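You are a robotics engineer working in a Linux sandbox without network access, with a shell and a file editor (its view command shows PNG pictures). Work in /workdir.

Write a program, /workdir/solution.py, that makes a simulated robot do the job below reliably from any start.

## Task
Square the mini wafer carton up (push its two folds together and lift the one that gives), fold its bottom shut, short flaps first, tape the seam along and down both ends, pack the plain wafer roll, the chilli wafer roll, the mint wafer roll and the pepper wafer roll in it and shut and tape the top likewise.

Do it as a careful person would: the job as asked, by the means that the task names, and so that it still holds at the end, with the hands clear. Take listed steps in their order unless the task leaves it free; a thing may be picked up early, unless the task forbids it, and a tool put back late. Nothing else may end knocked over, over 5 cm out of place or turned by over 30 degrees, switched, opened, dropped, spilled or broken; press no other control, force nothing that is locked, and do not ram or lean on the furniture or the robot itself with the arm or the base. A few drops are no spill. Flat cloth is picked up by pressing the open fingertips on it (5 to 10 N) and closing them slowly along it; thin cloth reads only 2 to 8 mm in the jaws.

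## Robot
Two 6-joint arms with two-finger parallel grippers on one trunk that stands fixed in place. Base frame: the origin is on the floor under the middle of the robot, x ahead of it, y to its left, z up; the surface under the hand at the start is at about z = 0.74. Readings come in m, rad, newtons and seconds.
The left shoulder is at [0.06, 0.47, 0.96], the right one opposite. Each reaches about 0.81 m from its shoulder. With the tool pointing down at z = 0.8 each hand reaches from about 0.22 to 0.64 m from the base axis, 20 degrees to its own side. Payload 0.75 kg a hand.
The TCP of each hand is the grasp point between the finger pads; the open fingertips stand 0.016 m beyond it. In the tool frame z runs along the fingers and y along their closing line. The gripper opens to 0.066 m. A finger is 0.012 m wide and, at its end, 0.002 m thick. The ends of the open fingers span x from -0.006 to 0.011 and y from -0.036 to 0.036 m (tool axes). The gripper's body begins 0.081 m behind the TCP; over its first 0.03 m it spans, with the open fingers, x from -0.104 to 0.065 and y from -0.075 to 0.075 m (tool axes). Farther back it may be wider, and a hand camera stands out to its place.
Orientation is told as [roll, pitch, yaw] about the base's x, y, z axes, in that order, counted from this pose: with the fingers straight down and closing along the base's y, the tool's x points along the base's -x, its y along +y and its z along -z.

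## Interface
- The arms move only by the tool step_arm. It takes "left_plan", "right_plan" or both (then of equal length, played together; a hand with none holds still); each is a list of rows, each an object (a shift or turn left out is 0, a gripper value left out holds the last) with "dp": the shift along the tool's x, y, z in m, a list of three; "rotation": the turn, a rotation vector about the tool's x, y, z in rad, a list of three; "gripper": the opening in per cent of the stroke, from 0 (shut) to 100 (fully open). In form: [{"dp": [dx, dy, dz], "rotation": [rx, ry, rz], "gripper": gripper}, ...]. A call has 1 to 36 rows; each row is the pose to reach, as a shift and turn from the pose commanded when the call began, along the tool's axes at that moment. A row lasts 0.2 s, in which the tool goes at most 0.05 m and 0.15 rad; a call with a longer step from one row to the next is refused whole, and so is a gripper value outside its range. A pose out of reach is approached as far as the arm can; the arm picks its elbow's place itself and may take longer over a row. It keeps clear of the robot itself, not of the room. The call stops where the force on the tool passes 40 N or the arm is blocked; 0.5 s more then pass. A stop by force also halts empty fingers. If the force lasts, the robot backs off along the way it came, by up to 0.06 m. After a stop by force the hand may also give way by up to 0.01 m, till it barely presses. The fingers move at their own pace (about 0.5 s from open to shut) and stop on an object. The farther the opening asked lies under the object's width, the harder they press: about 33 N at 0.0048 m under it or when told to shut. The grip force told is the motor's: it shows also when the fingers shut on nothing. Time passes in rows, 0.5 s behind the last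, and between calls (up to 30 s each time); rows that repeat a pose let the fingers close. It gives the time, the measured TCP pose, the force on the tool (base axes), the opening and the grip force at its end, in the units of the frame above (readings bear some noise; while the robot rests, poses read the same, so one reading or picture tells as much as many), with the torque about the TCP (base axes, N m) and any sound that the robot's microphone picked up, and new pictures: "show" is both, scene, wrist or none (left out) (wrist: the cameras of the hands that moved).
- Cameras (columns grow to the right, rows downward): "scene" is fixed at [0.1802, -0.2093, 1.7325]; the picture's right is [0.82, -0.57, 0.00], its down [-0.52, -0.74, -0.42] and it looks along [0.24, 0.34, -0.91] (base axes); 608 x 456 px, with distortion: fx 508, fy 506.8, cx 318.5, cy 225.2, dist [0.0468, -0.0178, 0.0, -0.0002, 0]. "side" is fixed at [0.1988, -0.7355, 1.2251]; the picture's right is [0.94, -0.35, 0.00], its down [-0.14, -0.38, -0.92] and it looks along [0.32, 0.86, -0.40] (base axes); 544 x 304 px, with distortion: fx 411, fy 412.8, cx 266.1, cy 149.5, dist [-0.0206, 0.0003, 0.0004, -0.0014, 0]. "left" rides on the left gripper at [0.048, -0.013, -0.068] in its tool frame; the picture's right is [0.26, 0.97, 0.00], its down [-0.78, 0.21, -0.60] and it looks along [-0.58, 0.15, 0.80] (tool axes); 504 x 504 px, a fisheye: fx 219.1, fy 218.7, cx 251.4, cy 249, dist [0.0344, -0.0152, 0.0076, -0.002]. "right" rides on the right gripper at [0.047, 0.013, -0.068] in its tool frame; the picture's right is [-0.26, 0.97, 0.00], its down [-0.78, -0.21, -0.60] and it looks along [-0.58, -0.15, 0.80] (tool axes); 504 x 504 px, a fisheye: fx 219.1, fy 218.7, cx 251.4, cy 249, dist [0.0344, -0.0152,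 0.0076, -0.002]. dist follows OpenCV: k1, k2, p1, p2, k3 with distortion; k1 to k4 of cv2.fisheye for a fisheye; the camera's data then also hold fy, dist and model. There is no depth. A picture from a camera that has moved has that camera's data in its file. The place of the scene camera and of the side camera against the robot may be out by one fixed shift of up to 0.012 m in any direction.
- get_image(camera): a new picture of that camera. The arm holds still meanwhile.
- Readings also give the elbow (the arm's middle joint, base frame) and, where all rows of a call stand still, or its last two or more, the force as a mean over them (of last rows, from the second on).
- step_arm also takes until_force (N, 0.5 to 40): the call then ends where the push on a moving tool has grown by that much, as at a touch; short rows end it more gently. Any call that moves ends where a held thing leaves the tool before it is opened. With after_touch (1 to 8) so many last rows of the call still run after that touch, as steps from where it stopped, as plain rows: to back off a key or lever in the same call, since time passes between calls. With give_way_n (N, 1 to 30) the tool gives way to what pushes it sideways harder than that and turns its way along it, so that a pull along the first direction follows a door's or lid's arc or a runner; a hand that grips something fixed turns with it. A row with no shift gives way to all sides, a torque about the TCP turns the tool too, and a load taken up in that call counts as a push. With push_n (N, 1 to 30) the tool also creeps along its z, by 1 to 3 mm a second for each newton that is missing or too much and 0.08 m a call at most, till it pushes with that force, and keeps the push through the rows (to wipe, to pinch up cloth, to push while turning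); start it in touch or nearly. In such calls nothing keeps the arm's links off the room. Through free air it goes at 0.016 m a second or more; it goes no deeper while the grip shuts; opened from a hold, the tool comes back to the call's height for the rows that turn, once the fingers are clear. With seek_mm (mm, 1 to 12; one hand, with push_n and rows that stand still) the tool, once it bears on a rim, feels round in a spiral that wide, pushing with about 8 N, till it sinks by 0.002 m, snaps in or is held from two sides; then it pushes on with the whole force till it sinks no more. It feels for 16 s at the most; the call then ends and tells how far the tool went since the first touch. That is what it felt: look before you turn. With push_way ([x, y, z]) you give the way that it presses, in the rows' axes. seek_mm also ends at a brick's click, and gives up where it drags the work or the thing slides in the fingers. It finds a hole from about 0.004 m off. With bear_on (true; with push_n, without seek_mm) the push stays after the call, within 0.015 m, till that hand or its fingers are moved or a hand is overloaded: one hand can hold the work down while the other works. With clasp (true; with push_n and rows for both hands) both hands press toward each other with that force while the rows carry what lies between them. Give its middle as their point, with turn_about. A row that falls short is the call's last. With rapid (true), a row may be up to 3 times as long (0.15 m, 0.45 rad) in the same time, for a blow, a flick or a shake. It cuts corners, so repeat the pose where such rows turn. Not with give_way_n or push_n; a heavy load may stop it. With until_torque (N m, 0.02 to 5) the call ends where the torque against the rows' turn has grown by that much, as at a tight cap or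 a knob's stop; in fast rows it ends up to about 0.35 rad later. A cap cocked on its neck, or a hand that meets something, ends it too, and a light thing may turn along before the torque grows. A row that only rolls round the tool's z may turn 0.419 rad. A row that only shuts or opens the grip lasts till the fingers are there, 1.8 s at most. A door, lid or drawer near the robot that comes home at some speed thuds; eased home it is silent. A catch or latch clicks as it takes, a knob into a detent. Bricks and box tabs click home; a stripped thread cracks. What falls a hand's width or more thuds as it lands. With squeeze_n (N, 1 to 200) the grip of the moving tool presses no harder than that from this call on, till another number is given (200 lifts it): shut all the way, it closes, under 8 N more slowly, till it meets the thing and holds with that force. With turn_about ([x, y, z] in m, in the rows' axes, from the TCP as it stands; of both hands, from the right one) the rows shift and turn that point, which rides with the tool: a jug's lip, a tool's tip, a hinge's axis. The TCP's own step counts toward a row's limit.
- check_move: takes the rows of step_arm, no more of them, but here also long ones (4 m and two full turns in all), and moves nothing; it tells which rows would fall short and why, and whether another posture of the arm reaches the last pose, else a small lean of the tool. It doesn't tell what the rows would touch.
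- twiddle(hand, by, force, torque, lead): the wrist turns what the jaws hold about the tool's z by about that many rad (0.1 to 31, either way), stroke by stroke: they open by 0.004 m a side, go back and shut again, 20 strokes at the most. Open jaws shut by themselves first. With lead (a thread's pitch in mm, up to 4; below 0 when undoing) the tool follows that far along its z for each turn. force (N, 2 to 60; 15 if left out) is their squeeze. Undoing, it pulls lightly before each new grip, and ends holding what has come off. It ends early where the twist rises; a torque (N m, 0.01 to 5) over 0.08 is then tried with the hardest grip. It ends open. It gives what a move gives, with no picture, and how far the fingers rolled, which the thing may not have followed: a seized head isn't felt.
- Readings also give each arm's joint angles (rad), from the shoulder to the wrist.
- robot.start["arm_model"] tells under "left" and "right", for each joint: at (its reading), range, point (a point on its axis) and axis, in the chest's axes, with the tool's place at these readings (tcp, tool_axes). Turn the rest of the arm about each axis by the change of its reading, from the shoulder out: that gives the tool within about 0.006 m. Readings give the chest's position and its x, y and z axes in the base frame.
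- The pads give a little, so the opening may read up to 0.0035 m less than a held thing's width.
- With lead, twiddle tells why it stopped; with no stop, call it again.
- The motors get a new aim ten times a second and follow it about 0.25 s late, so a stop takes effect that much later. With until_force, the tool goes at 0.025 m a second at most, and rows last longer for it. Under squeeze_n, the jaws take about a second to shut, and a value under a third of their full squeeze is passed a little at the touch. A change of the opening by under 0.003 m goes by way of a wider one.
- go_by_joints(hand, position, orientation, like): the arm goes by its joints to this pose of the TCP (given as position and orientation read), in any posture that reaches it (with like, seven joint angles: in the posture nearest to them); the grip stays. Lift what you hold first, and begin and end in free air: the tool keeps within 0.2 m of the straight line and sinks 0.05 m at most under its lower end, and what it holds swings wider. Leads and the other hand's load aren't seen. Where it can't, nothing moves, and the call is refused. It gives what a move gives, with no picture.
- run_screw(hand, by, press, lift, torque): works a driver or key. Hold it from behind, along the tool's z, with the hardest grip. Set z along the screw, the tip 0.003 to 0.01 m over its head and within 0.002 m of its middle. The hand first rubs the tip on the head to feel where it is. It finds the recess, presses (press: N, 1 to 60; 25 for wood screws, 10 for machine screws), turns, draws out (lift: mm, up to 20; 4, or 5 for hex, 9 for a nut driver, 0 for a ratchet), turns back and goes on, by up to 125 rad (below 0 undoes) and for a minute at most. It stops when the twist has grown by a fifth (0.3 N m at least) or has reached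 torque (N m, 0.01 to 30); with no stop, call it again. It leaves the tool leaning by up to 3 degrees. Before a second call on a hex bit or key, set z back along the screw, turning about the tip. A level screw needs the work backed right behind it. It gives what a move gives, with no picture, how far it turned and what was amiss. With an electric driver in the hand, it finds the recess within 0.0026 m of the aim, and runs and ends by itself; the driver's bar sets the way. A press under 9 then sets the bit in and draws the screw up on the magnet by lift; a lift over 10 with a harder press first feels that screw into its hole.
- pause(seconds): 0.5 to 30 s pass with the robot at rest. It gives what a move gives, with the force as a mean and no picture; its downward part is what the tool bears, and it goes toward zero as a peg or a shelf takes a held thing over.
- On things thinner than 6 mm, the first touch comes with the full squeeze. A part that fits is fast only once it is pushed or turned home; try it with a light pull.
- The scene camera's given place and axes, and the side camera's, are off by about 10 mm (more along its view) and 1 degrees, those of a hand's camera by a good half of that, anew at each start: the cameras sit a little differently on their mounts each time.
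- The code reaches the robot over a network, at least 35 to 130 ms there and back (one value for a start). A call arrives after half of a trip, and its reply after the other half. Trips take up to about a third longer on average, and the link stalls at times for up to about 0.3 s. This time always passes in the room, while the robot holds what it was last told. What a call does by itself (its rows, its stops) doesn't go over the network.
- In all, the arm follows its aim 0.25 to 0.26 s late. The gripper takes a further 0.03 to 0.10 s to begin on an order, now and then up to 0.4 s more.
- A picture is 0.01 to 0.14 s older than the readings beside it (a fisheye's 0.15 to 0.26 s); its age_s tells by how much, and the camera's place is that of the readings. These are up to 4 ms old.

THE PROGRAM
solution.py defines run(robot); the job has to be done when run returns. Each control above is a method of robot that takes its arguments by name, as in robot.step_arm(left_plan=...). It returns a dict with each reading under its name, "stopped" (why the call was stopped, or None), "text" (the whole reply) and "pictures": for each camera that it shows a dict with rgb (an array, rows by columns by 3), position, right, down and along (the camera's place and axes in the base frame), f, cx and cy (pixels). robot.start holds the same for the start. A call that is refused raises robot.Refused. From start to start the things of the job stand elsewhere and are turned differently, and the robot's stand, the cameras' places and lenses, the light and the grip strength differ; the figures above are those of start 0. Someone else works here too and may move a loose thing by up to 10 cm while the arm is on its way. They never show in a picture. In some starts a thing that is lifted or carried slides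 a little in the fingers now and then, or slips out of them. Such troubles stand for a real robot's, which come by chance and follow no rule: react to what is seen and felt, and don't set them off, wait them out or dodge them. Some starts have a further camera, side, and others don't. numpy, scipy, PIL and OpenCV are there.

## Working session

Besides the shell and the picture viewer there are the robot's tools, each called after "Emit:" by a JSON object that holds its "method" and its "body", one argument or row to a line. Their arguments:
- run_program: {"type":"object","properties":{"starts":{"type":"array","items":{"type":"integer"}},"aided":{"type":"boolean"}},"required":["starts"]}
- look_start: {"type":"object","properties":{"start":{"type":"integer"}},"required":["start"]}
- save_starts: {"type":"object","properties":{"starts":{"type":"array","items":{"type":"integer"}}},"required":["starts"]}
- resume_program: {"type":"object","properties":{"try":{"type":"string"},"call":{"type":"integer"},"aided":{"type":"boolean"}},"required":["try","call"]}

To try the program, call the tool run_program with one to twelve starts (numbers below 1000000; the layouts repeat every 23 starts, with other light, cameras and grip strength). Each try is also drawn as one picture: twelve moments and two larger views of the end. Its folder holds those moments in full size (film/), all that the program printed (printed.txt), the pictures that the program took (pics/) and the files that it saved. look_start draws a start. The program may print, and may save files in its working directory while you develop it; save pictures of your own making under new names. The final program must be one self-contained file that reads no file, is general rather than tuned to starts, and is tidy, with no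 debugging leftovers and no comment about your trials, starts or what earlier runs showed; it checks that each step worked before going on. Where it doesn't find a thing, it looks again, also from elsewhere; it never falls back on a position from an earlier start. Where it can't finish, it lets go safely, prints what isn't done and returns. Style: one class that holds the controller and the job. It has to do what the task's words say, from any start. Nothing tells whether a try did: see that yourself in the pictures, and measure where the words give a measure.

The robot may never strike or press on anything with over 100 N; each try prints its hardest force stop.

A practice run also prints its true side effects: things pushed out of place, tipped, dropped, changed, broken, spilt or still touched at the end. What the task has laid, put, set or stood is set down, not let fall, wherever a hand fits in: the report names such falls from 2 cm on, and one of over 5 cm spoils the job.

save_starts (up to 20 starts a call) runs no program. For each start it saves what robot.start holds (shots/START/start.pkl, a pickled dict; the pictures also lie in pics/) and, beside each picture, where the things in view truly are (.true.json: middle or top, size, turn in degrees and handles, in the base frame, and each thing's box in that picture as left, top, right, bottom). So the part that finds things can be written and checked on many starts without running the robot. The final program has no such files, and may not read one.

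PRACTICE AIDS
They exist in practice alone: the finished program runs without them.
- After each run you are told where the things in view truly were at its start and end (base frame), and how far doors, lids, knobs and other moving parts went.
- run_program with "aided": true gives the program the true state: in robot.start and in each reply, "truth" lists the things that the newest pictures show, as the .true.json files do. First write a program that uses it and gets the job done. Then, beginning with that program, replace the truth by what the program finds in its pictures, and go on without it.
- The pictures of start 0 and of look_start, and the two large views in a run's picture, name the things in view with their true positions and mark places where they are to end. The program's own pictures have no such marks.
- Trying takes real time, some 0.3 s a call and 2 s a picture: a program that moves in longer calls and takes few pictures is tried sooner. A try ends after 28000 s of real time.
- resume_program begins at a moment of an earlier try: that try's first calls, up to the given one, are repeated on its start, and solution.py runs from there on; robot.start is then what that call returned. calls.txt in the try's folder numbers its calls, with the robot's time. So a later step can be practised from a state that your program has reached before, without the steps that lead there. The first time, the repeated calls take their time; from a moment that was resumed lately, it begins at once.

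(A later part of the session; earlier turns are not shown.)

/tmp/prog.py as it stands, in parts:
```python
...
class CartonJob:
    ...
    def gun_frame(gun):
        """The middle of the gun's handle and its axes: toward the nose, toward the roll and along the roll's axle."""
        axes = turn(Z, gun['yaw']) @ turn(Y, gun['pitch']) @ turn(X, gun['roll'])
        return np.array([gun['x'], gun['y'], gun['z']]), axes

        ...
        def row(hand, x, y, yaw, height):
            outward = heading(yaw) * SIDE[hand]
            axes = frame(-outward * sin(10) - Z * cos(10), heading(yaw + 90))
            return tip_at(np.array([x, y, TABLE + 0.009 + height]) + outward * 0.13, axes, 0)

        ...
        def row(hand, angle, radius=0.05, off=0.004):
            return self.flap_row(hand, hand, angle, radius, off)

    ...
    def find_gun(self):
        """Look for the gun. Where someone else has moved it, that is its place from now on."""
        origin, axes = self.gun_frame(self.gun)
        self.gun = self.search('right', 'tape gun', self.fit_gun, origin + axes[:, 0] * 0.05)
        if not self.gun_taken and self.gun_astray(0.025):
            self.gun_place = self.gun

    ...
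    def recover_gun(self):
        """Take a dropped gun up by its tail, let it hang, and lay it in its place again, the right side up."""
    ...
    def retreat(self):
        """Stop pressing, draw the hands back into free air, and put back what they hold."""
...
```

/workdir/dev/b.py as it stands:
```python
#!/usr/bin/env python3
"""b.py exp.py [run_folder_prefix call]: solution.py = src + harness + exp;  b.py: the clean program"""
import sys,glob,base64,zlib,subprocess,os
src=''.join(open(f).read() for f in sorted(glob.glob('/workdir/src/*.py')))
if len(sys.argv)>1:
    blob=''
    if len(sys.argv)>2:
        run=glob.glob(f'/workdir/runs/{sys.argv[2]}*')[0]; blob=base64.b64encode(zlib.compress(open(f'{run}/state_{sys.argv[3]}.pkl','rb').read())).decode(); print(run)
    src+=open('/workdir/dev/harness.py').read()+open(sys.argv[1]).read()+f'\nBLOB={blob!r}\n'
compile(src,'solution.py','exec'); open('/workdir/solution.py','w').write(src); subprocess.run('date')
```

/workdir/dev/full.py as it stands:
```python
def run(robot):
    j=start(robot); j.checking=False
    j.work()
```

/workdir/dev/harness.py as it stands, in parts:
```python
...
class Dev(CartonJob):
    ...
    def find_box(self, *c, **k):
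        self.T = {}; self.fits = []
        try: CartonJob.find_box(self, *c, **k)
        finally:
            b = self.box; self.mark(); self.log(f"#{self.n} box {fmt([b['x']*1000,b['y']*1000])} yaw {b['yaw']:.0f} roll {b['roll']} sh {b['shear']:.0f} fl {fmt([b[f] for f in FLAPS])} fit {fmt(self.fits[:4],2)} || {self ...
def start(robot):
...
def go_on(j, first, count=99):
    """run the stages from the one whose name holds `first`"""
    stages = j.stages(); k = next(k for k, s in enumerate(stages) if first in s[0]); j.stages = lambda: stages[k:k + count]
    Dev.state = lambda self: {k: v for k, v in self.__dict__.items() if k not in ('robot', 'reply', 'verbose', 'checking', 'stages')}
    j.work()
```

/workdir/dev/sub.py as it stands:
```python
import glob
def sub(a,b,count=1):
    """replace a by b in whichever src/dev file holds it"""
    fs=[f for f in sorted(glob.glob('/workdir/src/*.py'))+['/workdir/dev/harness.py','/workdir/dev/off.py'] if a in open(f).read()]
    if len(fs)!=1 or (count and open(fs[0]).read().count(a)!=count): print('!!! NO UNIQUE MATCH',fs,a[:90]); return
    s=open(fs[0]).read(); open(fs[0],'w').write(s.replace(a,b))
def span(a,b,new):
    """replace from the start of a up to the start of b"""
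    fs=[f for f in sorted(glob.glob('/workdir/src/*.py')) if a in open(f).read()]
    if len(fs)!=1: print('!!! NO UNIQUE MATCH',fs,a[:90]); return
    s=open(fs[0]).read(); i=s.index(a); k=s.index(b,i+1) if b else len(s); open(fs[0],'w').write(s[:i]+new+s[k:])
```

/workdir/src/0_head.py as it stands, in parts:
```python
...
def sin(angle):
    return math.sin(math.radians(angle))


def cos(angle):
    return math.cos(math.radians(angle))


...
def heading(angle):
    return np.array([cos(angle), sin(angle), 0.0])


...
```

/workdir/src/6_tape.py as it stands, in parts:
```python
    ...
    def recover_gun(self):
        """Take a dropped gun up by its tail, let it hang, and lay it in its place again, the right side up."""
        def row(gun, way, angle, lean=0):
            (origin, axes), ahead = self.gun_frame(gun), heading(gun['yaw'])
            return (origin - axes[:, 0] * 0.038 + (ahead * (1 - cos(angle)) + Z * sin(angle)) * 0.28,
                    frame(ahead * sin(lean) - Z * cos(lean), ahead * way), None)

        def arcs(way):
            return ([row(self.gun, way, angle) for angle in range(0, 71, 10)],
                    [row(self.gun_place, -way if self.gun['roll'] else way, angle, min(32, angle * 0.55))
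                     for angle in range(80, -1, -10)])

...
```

```bash
cd /workdir; cat runs/090_start0/notes.txt | tail -30; sed -n '/^#15[0-9] /p;/^#16[0-9] /p;/^#17[0-9] /p' runs/090_start0/moves.txt | cut -c1-170; ls runs/090_start0 | grep state_1[56]
```

```text
#51 approach 0.001 0.924
#57 spread 0.010
#69 box 359,24 yaw 85 roll 0 sh 88 fl 0,0,0,0 fit 0.86,0.86,0.15 || wall 88 bot ?/0/0/0 top ?/0/0/-0 c=366,24,816 yaw -96 tilt 0
#72 approach 0.001 0.817
#82 box 368,-49 yaw 90 roll 90 sh 87 fl 0,0,0,0 fit 0.75,0.31 || wall 87 bot 0/0/0/0 top ?/?/0/-0 c=374,-50,854 yaw -90 tilt 90
== square the carton up #82 t=182
#85 approach 0.000 0.786
#91 box 370,-49 yaw 90 roll 90 sh 88 fl 0,0,56,56 fit 0.87,0.70,0.70,0.54 || wall 88 bot 0/0/58/58 top ?/?/0/-0 c=376,-50,854 yaw -91 tilt 90
== fold the short bottom flaps #91 t=197
#94 approach 0.001 0.789
#105 shut left -0.001
#108 shut right -0.000
#113 box 377,-50 yaw 87 roll 90 sh 88 fl 54,53,87,87 fit 0.81,0.74 || wall 88 bot 53/52/88/88 top ?/?/0/-0 c=382,-50,854 yaw -93 tilt 90
== fold the long bottom flaps #113 t=253
#116 approach 0.001 0.868
#122 box 381,-95 yaw 145 roll 90 sh 88 fl 51,53,87,87 fit 0.86,0.16 || wall 88 bot 53/52/88/88 top 1/1/?/? c=388,-96,854 yaw -35 tilt 90
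#126 gun 0.000 0.934
#133 held 0.761 0.136 0.031 0.143 -49.438 0.375 179.668
#136 approach 0.002 0.813
#139 shut left 0.004
#140 held 0.797 0.132 0.032 0.151 -51.073 0.502 179.304
#146 held 0.755 0.132 0.028 0.152 -51.454 -0.707 180.513
#159 rips 6 0.012 [1, 1, 0, 1, 3, 3, 0, 0, 1, 1] 11 snap 1 (0.2086, -0.02, 38)
#176 box 381,-96 yaw 145 roll 90 sh 88 fl 90,90,90,90 fit 0.72,0.70 || wall 88 bot 90/90/90/90 top 2/0/?/-0 c=386,-96,854 yaw -35 tilt 90
#195 box 381,-97 yaw 145 roll 90 sh 88 fl 90,90,90,90 fit 0.70,0.67,0.69,0.71 || wall 88 bot 90/90/90/90 top 2/0/?/-0 c=386,-96,854 yaw -35 tilt 90
#214 box 381,-97 yaw 145 roll 90 sh 88 fl 90,90,90,90 fit 0.70,0.68,0.70,0.69 || wall 88 bot 90/90/90/90 top 2/0/?/-0 c=386,-96,854 yaw -35 tilt 90
#233 box 381,-96 yaw 145 roll 90 sh 88 fl 90,90,90,90 fit 0.70,0.67,0.69,0.69 || wall 88 bot 90/90/90/90 top 2/0/?/-0 c=386,-96,854 yaw -35 tilt 90
#252 box 381,-96 yaw 145 roll 90 sh 88 fl 90,90,90,90 fit 0.75 || wall 88 bot 90/90/90/90 top 2/0/?/-0 c=386,-96,854 yaw -35 tilt 90
#271 box 380,-96 yaw 145 roll 90 sh 88 fl 90,90,90,90 fit 0.73 || wall 88 bot 90/90/90/90 top 2/0/?/-0 c=386,-96,854 yaw -35 tilt 90
== tape the bottom #271 t=516
#150 hold_edge |l 332,20,976 e=-0,1,-3 F=2,-5,-0 g=0/26 
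#151 hold_edge |l 415,-48,917 e=0,-0,0 F=-4,3,1 g=0/26 
#152 hold_edge |l 412,-47,897 e=-2,0,-4 F=2,-1,20 g=0/26 
#153 tape_seam |r 251,19,1092 e=1,-1,-3 F=0,-5,2 g=22/32 heard: rip, rip, rip
#154 tape_seam |r 140,94,995 e=-2,-0,-2 F=1,-7,-4 g=22/33 
#155 tape_seam |r 159,82,995 e=2,-2,-2 F=-5,9,-4 g=22/33 
#156 tape_seam |r 162,79,994 e=0,-2,-2 F=-5,10,-4 g=22/33 heard: rip
#157 tape_seam |r 164,77,970 e=-2,-2,-1 F=-7,4,-1 g=22/33 heard: rip
#158 tape_seam |r 145,93,1017 e=-0,1,-4 F=1,0,-6 g=22/33 
#159 tape_seam |r 143,94,1040 e=-2,1,-4 F=-1,0,-6 g=22/33 heard: snap
#160 tape_seam |r 198,56,1151 e=-1,1,-3 F=0,0,-6 g=22/32 
#161 tape_seam |l 415,3,978 e=-0,1,-3 F=5,-4,0 g=0/26 
#162 travel |l 300,421,1033 e=0,1,-1 F=3,-0,2 g=66/0 
#163 tape_seam |r 530,-178,1163 e=0,-1,-2 F=-6,-3,-9 g=22/33 
#164 travel |r 305,-417,1038 e=0,0,0 F=-1,-1,-1 g=0/26 heard: thud STOP stopped in row 16 (right hand): the held thing left the tool; the comm
#165 retreat |l 301,421,1075 e=2,-1,2 F=-2,0,-2 g=66/0 
#166 retreat |l 300,421,1086 e=1,-0,3 F=-1,0,-3 g=66/0 
#167 let_go |r 306,-417,1040 e=1,0,2 F=-0,-0,-2 g=0/26 
#168 retreat |r 306,-416,1082 e=2,1,4 F=-2,0,-2 g=0/25 
#169 retreat |r 306,-416,1093 e=1,1,5 F=-2,0,-2 g=0/26 
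#170 travel |l 300,419,1037 e=-0,-1,3 F=2,-1,1 g=66/0 
#172 travel |r 302,-420,1040 e=2,0,6 F=3,2,1 g=66/0 
#174 travel |l 394,62,1065 e=0,1,1 F=-3,4,-2 g=66/0 |r 397,-251,1066 e=0,-1,-0 F=-3,-2,-1 g=66/0 
#177 travel |r 390,-398,934 e=-2,-0,-1 F=1,1,3 g=66/0 
#179 travel |r 467,-412,1013 e=-1,-1,1 F=-4,-0,-1 g=66/0 
state_15.pkl
state_150.pkl
state_151.pkl
state_152.pkl
state_153.pkl
state_154.pkl
state_155.pkl
state_156.pkl
state_157.pkl
state_158.pkl
state_159.pkl
state_16.pkl
state_160.pkl
state_161.pkl
state_162.pkl
state_163.pkl
state_164.pkl
state_165.pkl
state_166.pkl
state_167.pkl
state_168.pkl
state_169.pkl
```

```bash
cd /workdir; cat > dev/e.py <<'E'
def run(robot):
    j=start(robot); j.checking=False; j.verbose=True; j.strip_laid=True
    j.log=lambda t: print(t)
    j.retreat(); j.find_box()
    print('gun_taken', j.gun_taken, j.gun_place)
    j.checking=True
    go_on(j,'tape the bottom',1)
E
python dev/b.py dev/e.py 090_start0 169
```

```text
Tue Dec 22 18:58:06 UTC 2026
/workdir/runs/090_start0
```

Emit:
{"method": "resume_program", "body": {
  "try": "090_start0",
  "call": 169,
  "aided": true
}}

```text
start 0: the program crashed; ended at 387 s after 1 calls; force stops 0; side effects: none; picture: runs/093_start0/film.png
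truly, at the start (base frame, m): plain wafer roll middle [0.23, 0.271, 0.765], turned -89.0 degrees; mini wafer carton inside top [0.435, 0.072, 0.816], turned -104.0 degrees; chilli wafer roll middle [0.305, 0.28, 0.765], turned -93.0 degrees; mint wafer roll middle [0.423, 0.352, 0.765], turned -86.0 degrees; pepper wafer roll middle [0.518, 0.318, 0.765], turned -118.0 degrees; mini wafer carton back bottom flap middle [0.358, -0.058, 0.751], turned to 0.0 degrees (shut 90.0, open 0.0); mini wafer carton front bottom flap middle [0.393, 0.083, 0.742], turned to 0.0 degrees (shut 90.0, open 0.0); mini wafer carton right bottom flap middle [0.35, -0.105, 0.744], turned to -0.0 degrees (shut 90.0, open 0.0); mini wafer carton left bottom flap middle [0.409, 0.128, 0.748], turned to 0.0 degrees (shut 90.0, open 0.0); mini wafer carton back wall middle [0.433, -0.077, 0.751], turned to 178.0 degrees (shut 90.0, open 0.0); mini wafer carton right wall middle [0.421, -0.123, 0.744], turned to 2.0 degrees (shut 90.0, open 0.0); mini wafer carton left wall middle [0.48, 0.11, 0.748], turned to 2.0 degrees (shut 90.0, open 0.0); mini wafer carton back top flap middle [0.508, -0.096, 0.751], turned to 0.0 degrees (shut 90.0, open 0.0); mini wafer carton right top flap middle [0.492, -0.141, 0.744], turned to -0.0 degrees (shut 90.0, open 0.0); mini wafer carton front top flap middle [0.544, 0.044, 0.742], turned to 0.0 degrees (shut 90.0, open 0.0); mini wafer carton left top flap middle [0.552, 0.092, 0.748], turned to 0.0 degrees (shut 90.0, open 0.0)
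truly, at the end (base frame, m): mini wafer carton middle [0.342, -0.156, 0.854], turned -35.0 degrees; plain wafer roll middle [0.23, 0.271, 0.765], turned -89.0 degrees; mini wafer carton inside top [0.384, -0.095, 0.889], turned -35.0 degrees; chilli wafer roll middle [0.305, 0.28, 0.765], turned -93.0 degrees; mint wafer roll middle [0.423, 0.352, 0.765], turned -86.0 degrees; pepper wafer roll middle [0.518, 0.318, 0.765], turned -118.0 degrees; red tape gun middle [0.415, -0.442, 0.767], turned 152.0 degrees; mini wafer carton front bottom flap middle [0.363, -0.126, 0.895], turned to 90.2 degrees (shut 90.0, open 0.0); mini wafer carton right bottom flap middle [0.456, -0.144, 0.891], turned to 89.9 degrees (shut 90.0, open 0.0); mini wafer carton right wall middle [0.486, -0.166, 0.854], turned to 88.3 degrees (shut 90.0, open 0.0); mini wafer carton back bottom flap middle [0.409, -0.067, 0.894], turned to 90.3 degrees (shut 90.0, open 0.0); mini wafer carton front top flap middle [0.342, -0.155, 0.776], turned to 1.5 degrees (shut 90.0, open 0.0); mini wafer carton left bottom flap middle [0.316, -0.049, 0.891], turned to 89.9 degrees (shut 90.0, open 0.0); mini wafer carton right top flap middle [0.486, -0.166, 0.78], turned to -0.0 degrees (shut 90.0, open 0.0)
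truly, parts that move: mini wafer carton back bottom flap turns from 90 (shut) to 0 (open) degrees: 0 at the start, 0 to 90.3 on the way, 90.3 at the end; mini wafer carton front bottom flap turns from 90 (shut) to 0 (open) degrees: 0 at the start, 0 to 90.3 on the way, 90.2 at the end; mini wafer carton right bottom flap turns from 90 (shut) to 0 (open) degrees: -0 at the start, -0 to 106.4 on the way, 89.9 at the end; mini wafer carton left bottom flap turns from 90 (shut) to 0 (open) degrees: 0 at the start, 0 to 106.7 on the way, 89.9 at the end; mini wafer carton back wall turns from 90 (shut) to 0 (open) degrees: 178 at the start, 45 to 178 on the way, 91.7 at the end; mini wafer carton right wall turns from 90 (shut) to 0 (open) degrees: 2 at the start, 2 to 135 on the way, 88.3 at the end; mini wafer carton left wall turns from 90 (shut) to 0 (open) degrees: 2 at the start, 2 to 135 on the way, 88.3 at the end; mini wafer carton back top flap turns from 90 (shut) to 0 (open) degrees: 0 at the start, -1.4 to 3.3 on the way, 0.1 at the end
Traceback (most recent call last):
  File "solution.py", line 1708, in run
    j.retreat(); j.find_box()
    ~~~~~~~~~^^
  File "solution.py", line 1519, in retreat
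    self.release({hand: shift})
    ~~~~~~~~~~~~^^^^^^^^^^^^^^^
  File "solution.py", line 352, in release
    self.shift(shifts, push=dict.fromkeys(shifts, np.zeros(3)), rise=1, **options)
    ~~~~~~~~~~^^^^^^^^^^^^^^^^^^^^^^^^^^^^^^^^^^^^^^^^^^^^^^^^^^^^^^^^^^^^^^^^^^^^
  File "solution.py", line 333, in shift
    self.move({hand: (self.aim[hand][0] + by, self.aim[hand][1], None) for hand, by in shifts.items()}, **options)
    ~~~~~~~~~^^^^^^^^^^^^^^^^^^^^^^^^^^^^^^^^^^^^^^^^^^^^^^^^^^^^^^^^^^^^^^^^^^^^^^^^^^^^^^^^^^^^^^^^^^^^^^^^^^^^^
  File "solution.py", line 330, in move
    self.play(tracks, **options)
    ~~~~~~~~~^^^^^^^^^^^^^^^^^^^
  File "solution.py", line 1643, in play
    open('moves.txt', 'a').write(t + '\n'); self.mark()
                                            ~~~~~~~~~^^
  File "solution.py", line 1628, in mark
    pickle.dump(self.state(), open(f'state_{self.n}.pkl', 'wb'))
    ~~~~~~~~~~~^^^^^^^^^^^^^^^^^^^^^^^^^^^^^^^^^^^^^^^^^^^^^^^^^
AttributeError: Can't get local object 'run.<locals>.<lambda>'
```

```bash
cd /workdir; cat > dev/e.py <<'E'
def run(robot):
    j=start(robot); j.checking=True; j.verbose=True; j.strip_laid=True
    j.retreat(); j.find_box()
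    print('gun_taken', j.gun_taken)
    j.recover_gun(); j.find_gun(); print(j.gun, j.gun_place)
    j.verbose=False
    go_on(j,'tape the bottom',1)
E
python dev/b.py dev/e.py 090_start0 169
```

```text
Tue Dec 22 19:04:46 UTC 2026
/workdir/runs/090_start0
```

Emit:
{"method": "resume_program", "body": {
  "try": "090_start0",
  "call": 169,
  "aided": true
}}

```text
start 0: the program crashed; ended at 440 s after 28 calls; force stops 1, the hardest at 43 N; side effects: tape gun is still touched; picture: runs/094_start0/film.png
truly, at the start (base frame, m): plain wafer roll middle [0.23, 0.271, 0.765], turned -89.0 degrees; mini wafer carton inside top [0.435, 0.072, 0.816], turned -104.0 degrees; chilli wafer roll middle [0.305, 0.28, 0.765], turned -93.0 degrees; mint wafer roll middle [0.423, 0.352, 0.765], turned -86.0 degrees; pepper wafer roll middle [0.518, 0.318, 0.765], turned -118.0 degrees; mini wafer carton back bottom flap middle [0.358, -0.058, 0.751], turned to 0.0 degrees (shut 90.0, open 0.0); mini wafer carton front bottom flap middle [0.393, 0.083, 0.742], turned to 0.0 degrees (shut 90.0, open 0.0); mini wafer carton right bottom flap middle [0.35, -0.105, 0.744], turned to -0.0 degrees (shut 90.0, open 0.0); mini wafer carton left bottom flap middle [0.409, 0.128, 0.748], turned to 0.0 degrees (shut 90.0, open 0.0); mini wafer carton back wall middle [0.433, -0.077, 0.751], turned to 178.0 degrees (shut 90.0, open 0.0); mini wafer carton right wall middle [0.421, -0.123, 0.744], turned to 2.0 degrees (shut 90.0, open 0.0); mini wafer carton left wall middle [0.48, 0.11, 0.748], turned to 2.0 degrees (shut 90.0, open 0.0); mini wafer carton back top flap middle [0.508, -0.096, 0.751], turned to 0.0 degrees (shut 90.0, open 0.0); mini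 wafer carton right top flap middle [0.492, -0.141, 0.744], turned to -0.0 degrees (shut 90.0, open 0.0); mini wafer carton front top flap middle [0.544, 0.044, 0.742], turned to 0.0 degrees (shut 90.0, open 0.0); mini wafer carton left top flap middle [0.552, 0.092, 0.748], turned to 0.0 degrees (shut 90.0, open 0.0)
truly, at the end (base frame, m): mini wafer carton middle [0.342, -0.156, 0.854], turned -35.0 degrees; plain wafer roll middle [0.23, 0.271, 0.765], turned -89.0 degrees; mini wafer carton inside top [0.384, -0.095, 0.889], turned -35.0 degrees; chilli wafer roll middle [0.305, 0.28, 0.765], turned -93.0 degrees; mint wafer roll middle [0.423, 0.352, 0.765], turned -86.0 degrees; pepper wafer roll middle [0.518, 0.318, 0.765], turned -118.0 degrees; red tape gun middle [0.383, -0.327, 0.773], turned 10.0 degrees; mini wafer carton front top flap middle [0.342, -0.155, 0.776], turned to 1.5 degrees (shut 90.0, open 0.0); mini wafer carton back bottom flap middle [0.409, -0.067, 0.894], turned to 90.3 degrees (shut 90.0, open 0.0); mini wafer carton left bottom flap middle [0.316, -0.049, 0.891], turned to 89.9 degrees (shut 90.0, open 0.0); mini wafer carton back wall middle [0.43, -0.037, 0.854], turned to 91.7 degrees (shut 90.0, open 0.0); mini wafer carton left wall middle [0.286, -0.027, 0.854], turned to 88.3 degrees (shut 90.0, open 0.0); mini wafer carton front bottom flap middle [0.363, -0.126, 0.895], turned to 90.2 degrees (shut 90.0, open 0.0); mini wafer carton right bottom flap middle [0.456, -0.144, 0.891], turned to 89.9 degrees (shut 90.0, open 0.0); mini wafer carton right wall middle [0.486, -0.166, 0.854], turned to 88.3 degrees (shut 90.0, open 0.0); mini wafer carton back top flap middle [0.43, -0.037, 0.776], turned to 0.1 degrees (shut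 90.0, open 0.0)
truly, parts that move: mini wafer carton back bottom flap turns from 90 (shut) to 0 (open) degrees: 0 at the start, 0 to 90.3 on the way, 90.3 at the end; mini wafer carton front bottom flap turns from 90 (shut) to 0 (open) degrees: 0 at the start, 0 to 90.2 on the way, 90.2 at the end; mini wafer carton right bottom flap turns from 90 (shut) to 0 (open) degrees: -0 at the start, -0 to 89.9 on the way, 89.9 at the end; mini wafer carton left bottom flap turns from 90 (shut) to 0 (open) degrees: 0 at the start, 0 to 89.9 on the way, 89.9 at the end; mini wafer carton back wall turns from 90 (shut) to 0 (open) degrees: 178 at the start, 91.7 to 178 on the way, 91.7 at the end; mini wafer carton right wall turns from 90 (shut) to 0 (open) degrees: 2 at the start, 2 to 88.3 on the way, 88.3 at the end; mini wafer carton left wall turns from 90 (shut) to 0 (open) degrees: 2 at the start, 2 to 88.3 on the way, 88.3 at the end; mini wafer carton back top flap turns from 90 (shut) to 0 (open) degrees: 0 at the start, 0 to 0.1 on the way, 0.1 at the end
#170 retreat |l 299,421,1128 e=-0,-0,5 F=-2,1,-2 g=66/0 
#171 retreat |l 299,421,1137 e=-1,-0,4 F=-3,0,-2 g=66/0 
#172 retreat |r 304,-417,1134 e=-0,0,6 F=-2,0,-4 g=0/26 
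#173 retreat |r 304,-418,1144 e=-0,-0,6 F=-2,1,-2 g=0/25 
#180 box 381,-96 yaw 145 roll 90 sh 88 fl 90,90,90,90 fit 0.93,0.92 || wall 88 bot 90/90/90/90 top 2/0/?/-0 c=386,-96,854 yaw -35 tilt 90
gun_taken True
#184 fit_gun 0.933 0.477 -0.501 151.386 180
#186 gun 0.000 0.953
#187 grasp_gun |r 510,-521,802 e=-0,-1,-1 F=3,0,1 g=66/0 
#188 grasp_gun |r 509,-520,741 e=-2,-1,-1 F=1,0,2 g=66/0 
#189 grasp_gun |r 508,-520,739 e=-2,-1,-3 F=0,0,1 g=22/10 
#190 recover_gun |r 351,-431,1006 e=2,-0,1 F=3,0,-3 g=22/11 
#191 recover_gun |r 349,-431,1086 e=0,0,1 F=-3,-1,-7 g=22/10 
#193 hanging wall 88 bot 90/90/90/90 top ?/0/0/? c=386,-96,854 yaw -35 tilt 90 roller -168,181,-41 est -32,279,53 g=21.9/10
#194 recover_gun |r 349,-431,1086 e=0,0,1 F=-2,-0,-5 g=22/32 
#197 lay_gun |r 262,-365,763 e=0,0,0 F=-13,-7,39 g=22/33  STOP stopped in row 12 (right hand): the force on the tool passed its limit
Traceback (most recent call last):
  File "solution.py", line 1709, in run
    j.recover_gun(); j.find_gun(); print(j.gun, j.gun_place)
    ~~~~~~~~~~~~~^^
  File "solution.py", line 1237, in recover_gun
    self.lay_gun(down)
    ~~~~~~~~~~~~^^^^^^
  File "solution.py", line 1208, in lay_gun
    self.move({'right': rows}, speed=0.012, push={'right': 0 * Z}, hold=2)
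    ~~~~~~~~~^^^^^^^^^^^^^^^^^^^^^^^^^^^^^^^^^^^^^^^^^^^^^^^^^^^^^^^^^^^^^
  File "solution.py", line 330, in move
    self.play(tracks, **options)
    ~~~~~~~~~^^^^^^^^^^^^^^^^^^^
  File "solution.py", line 1637, in play
    try: CartonJob.play(self, tracks, **o)
         ~~~~~~~~~~~~~~^^^^^^^^^^^^^^^^^^^
  File "solution.py", line 317, in play
    raise RuntimeError(self.reply['stopped'])
RuntimeError: stopped in row 12 (right hand): the force on the tool passed its limit at 43 N (the readings are from after the stop); the commanded pose is now the measured one
```

View /workdir/runs/094_start0/film.png

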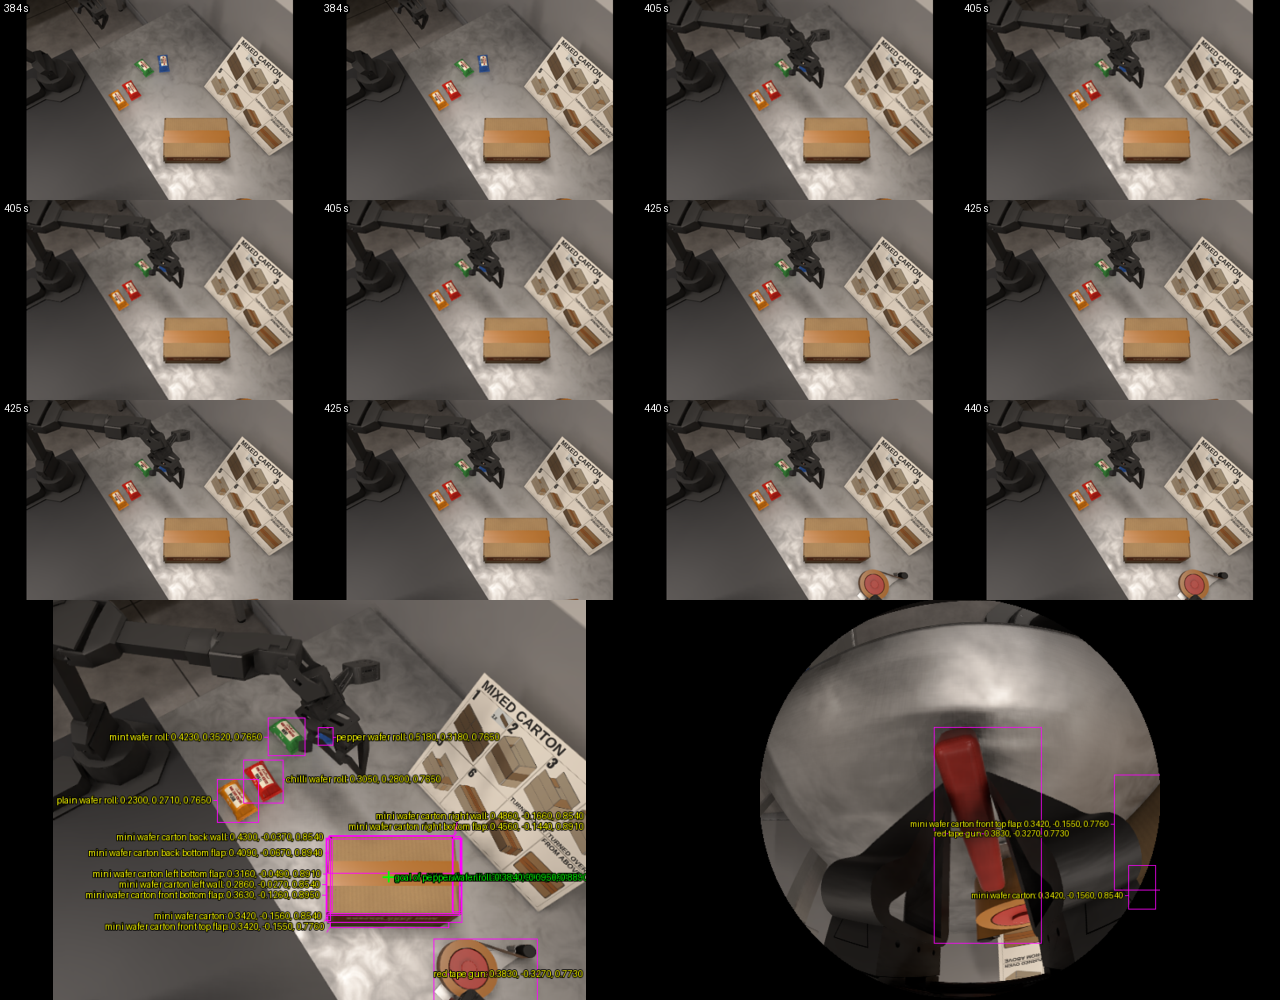

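```bash
cd /workdir; ls runs/094_start0/pics runs/094_start0/film
```

```text
runs/094_start0/film:
00_384s.png
01_384s.png
02_405s.png
03_405s.png
04_405s.png
05_405s.png
06_425s.png
07_425s.png
08_425s.png
09_425s.png
10_440s.png
11_440s.png

runs/094_start0/pics:
214_left.json
214_left.png
215_right.json
215_right.png
217_right.json
217_right.png
219_right.json
219_right.png
222_right.json
222_right.png
228_scene.json
228_scene.png
229_side.json
229_side.png
```

```bash
cd /workdir; PYTHONPATH=dev python - <<'E'
from sub import *
sub("""        def row(gun, way, angle, lean=0):
            (origin, axes), ahead = self.gun_frame(gun), heading(gun['yaw'])
            return (origin - axes[:, 0] * 0.038 + (ahead * (1 - cos(angle)) + Z * sin(angle)) * 0.28,
""","""        def row(gun, way, angle, lean=0, up=0.0):
            (origin, axes), ahead = self.gun_frame(gun), heading(gun['yaw'])
            return (origin - axes[:, 0] * 0.038 + (ahead * (1 - cos(angle)) + Z * sin(angle)) * 0.28 + Z * up,
""")
sub("""-way if self.gun['roll'] else way, angle, min(32, angle * 0.55))""","""-way if self.gun['roll'] else way, angle, min(32, angle * 0.55), 0.012)""")
E
python dev/b.py dev/e.py 090_start0 169
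```

```text
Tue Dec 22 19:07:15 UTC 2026
/workdir/runs/090_start0
```

Emit:
{"method": "resume_program", "body": {
  "try": "090_start0",
  "call": 169,
  "aided": true
}}

```text
start 0: the program ran to its end; ended at 478 s after 50 calls; force stops 0; side effects: none; picture: runs/095_start0/film.png
truly, at the start (base frame, m): plain wafer roll middle [0.23, 0.271, 0.765], turned -89.0 degrees; mini wafer carton inside top [0.435, 0.072, 0.816], turned -104.0 degrees; chilli wafer roll middle [0.305, 0.28, 0.765], turned -93.0 degrees; mint wafer roll middle [0.423, 0.352, 0.765], turned -86.0 degrees; pepper wafer roll middle [0.518, 0.318, 0.765], turned -118.0 degrees; mini wafer carton back bottom flap middle [0.358, -0.058, 0.751], turned to 0.0 degrees (shut 90.0, open 0.0); mini wafer carton front bottom flap middle [0.393, 0.083, 0.742], turned to 0.0 degrees (shut 90.0, open 0.0); mini wafer carton right bottom flap middle [0.35, -0.105, 0.744], turned to -0.0 degrees (shut 90.0, open 0.0); mini wafer carton left bottom flap middle [0.409, 0.128, 0.748], turned to 0.0 degrees (shut 90.0, open 0.0); mini wafer carton back wall middle [0.433, -0.077, 0.751], turned to 178.0 degrees (shut 90.0, open 0.0); mini wafer carton right wall middle [0.421, -0.123, 0.744], turned to 2.0 degrees (shut 90.0, open 0.0); mini wafer carton left wall middle [0.48, 0.11, 0.748], turned to 2.0 degrees (shut 90.0, open 0.0); mini wafer carton back top flap middle [0.508, -0.096, 0.751], turned to 0.0 degrees (shut 90.0, open 0.0); mini wafer carton right top flap middle [0.492, -0.141, 0.744], turned to -0.0 degrees (shut 90.0, open 0.0); mini wafer carton front top flap middle [0.544, 0.044, 0.742], turned to 0.0 degrees (shut 90.0, open 0.0); mini wafer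 carton left top flap middle [0.552, 0.092, 0.748], turned to 0.0 degrees (shut 90.0, open 0.0)
truly, at the end (base frame, m): mini wafer carton middle [0.31, -0.039, 0.854], turned -88.0 degrees; plain wafer roll middle [0.23, 0.271, 0.765], turned -89.0 degrees; mini wafer carton inside top [0.384, -0.036, 0.889], turned -88.0 degrees; chilli wafer roll middle [0.305, 0.28, 0.765], turned -93.0 degrees; mint wafer roll middle [0.423, 0.352, 0.765], turned -86.0 degrees; pepper wafer roll middle [0.518, 0.318, 0.765], turned -118.0 degrees; red tape gun middle [0.379, -0.328, 0.769], turned 11.0 degrees; mini wafer carton right wall middle [0.389, -0.16, 0.854], turned to 88.3 degrees (shut 90.0, open 0.0); mini wafer carton right bottom flap middle [0.388, -0.123, 0.891], turned to 89.9 degrees (shut 90.0, open 0.0); mini wafer carton right top flap middle [0.388, -0.16, 0.78], turned to -0.0 degrees (shut 90.0, open 0.0); mini wafer carton left wall middle [0.379, 0.084, 0.854], turned to 88.3 degrees (shut 90.0, open 0.0); mini wafer carton left bottom flap middle [0.38, 0.047, 0.891], turned to 89.9 degrees (shut 90.0, open 0.0); mini wafer carton front bottom flap middle [0.346, -0.037, 0.895], turned to 90.2 degrees (shut 90.0, open 0.0); mini wafer carton back bottom flap middle [0.421, -0.039, 0.894], turned to 90.2 degrees (shut 90.0, open 0.0); mini wafer carton left top flap middle [0.379, 0.084, 0.78], turned to 0.0 degrees (shut 90.0, open 0.0)
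truly, parts that move: mini wafer carton back bottom flap turns from 90 (shut) to 0 (open) degrees: 0 at the start, 0 to 90.3 on the way, 90.2 at the end; mini wafer carton front bottom flap turns from 90 (shut) to 0 (open) degrees: 0 at the start, 0 to 90.2 on the way, 90.2 at the end; mini wafer carton right bottom flap turns from 90 (shut) to 0 (open) degrees: -0 at the start, -0 to 89.9 on the way, 89.9 at the end; mini wafer carton left bottom flap turns from 90 (shut) to 0 (open) degrees: 0 at the start, 0 to 89.9 on the way, 89.9 at the end; mini wafer carton back wall turns from 90 (shut) to 0 (open) degrees: 178 at the start, 91.7 to 178 on the way, 91.7 at the end; mini wafer carton right wall turns from 90 (shut) to 0 (open) degrees: 2 at the start, 2 to 88.3 on the way, 88.3 at the end; mini wafer carton left wall turns from 90 (shut) to 0 (open) degrees: 2 at the start, 2 to 88.3 on the way, 88.3 at the end; mini wafer carton back top flap turns from 90 (shut) to 0 (open) degrees: 0 at the start, 0 to 0.1 on the way, 0.1 at the end
#170 retreat |l 299,421,1128 e=-0,-0,5 F=-2,1,-2 g=66/0 
#171 retreat |l 299,421,1137 e=-1,-0,4 F=-3,0,-2 g=66/0 
#172 retreat |r 304,-417,1134 e=-0,0,6 F=-2,0,-4 g=0/26 
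#173 retreat |r 304,-418,1144 e=-0,-0,6 F=-2,1,-2 g=0/25 
#180 box 381,-97 yaw 145 roll 90 sh 88 fl 90,90,90,90 fit 0.92,0.92 || wall 88 bot 90/90/90/90 top 2/0/?/-0 c=386,-96,854 yaw -35 tilt 90
gun_taken True
#184 fit_gun 0.938 0.477 -0.501 151.394 180
#186 gun 0.000 0.956
#187 grasp_gun |r 510,-521,800 e=-1,-2,-2 F=0,0,1 g=66/0 
#188 grasp_gun |r 509,-521,741 e=-2,-1,-2 F=0,-0,2 g=66/0 
#189 grasp_gun |r 509,-522,739 e=-2,-2,-3 F=0,-0,1 g=22/10 
#190 recover_gun |r 350,-432,1007 e=1,-1,1 F=4,-1,-2 g=22/11 
#191 recover_gun |r 349,-431,1086 e=-0,0,1 F=-3,-1,-7 g=22/10 
#193 hanging wall 88 bot 90/90/90/90 top ?/0/0/? c=386,-96,854 yaw -35 tilt 90 roller -168,181,-40 est -31,279,53 g=22.0/10
#194 recover_gun |r 349,-431,1086 e=-0,1,1 F=-2,-0,-5 g=22/32 
#197 lay_gun |r 259,-366,767 e=2,1,2 F=-7,-3,11 g=22/33 
#198 let_go |r 261,-365,766 e=3,2,1 F=-2,-1,3 g=50/0 
#199 lay_gun |r 258,-366,906 e=0,1,1 F=0,1,-4 g=50/0 
#201 fit_gun 0.984 0.290 -0.363 10.982 0
{'x': np.float64(0.28991224381761105), 'y': np.float64(-0.36287526139768134), 'z': 0.769, 'yaw': np.float64(10.982247311045208), 'pitch': 0, 'roll': 0} {'x': np.float64(0.29525911069675587), 'y': np.float64(-0.36013756228134197), 'z': 0.769, 'yaw': np.float64(10.519880721355149), 'pitch': 0, 'roll': 0}
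#204 approach 0.002 0.907
#210 box 378,-37 yaw 93 roll 90 sh 88 fl 90,90,90,90 fit 0.94,0.47 || wall 88 bot 90/90/90/90 top ?/?/0/-0 c=384,-38,854 yaw -88 tilt 90
#213 bare [[]]
== tape the bottom #213 t=468
The carton is packed and taped.
```

```bash
cd /workdir; python dev/b.py dev/full.py
```

```text
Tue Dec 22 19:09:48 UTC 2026
```

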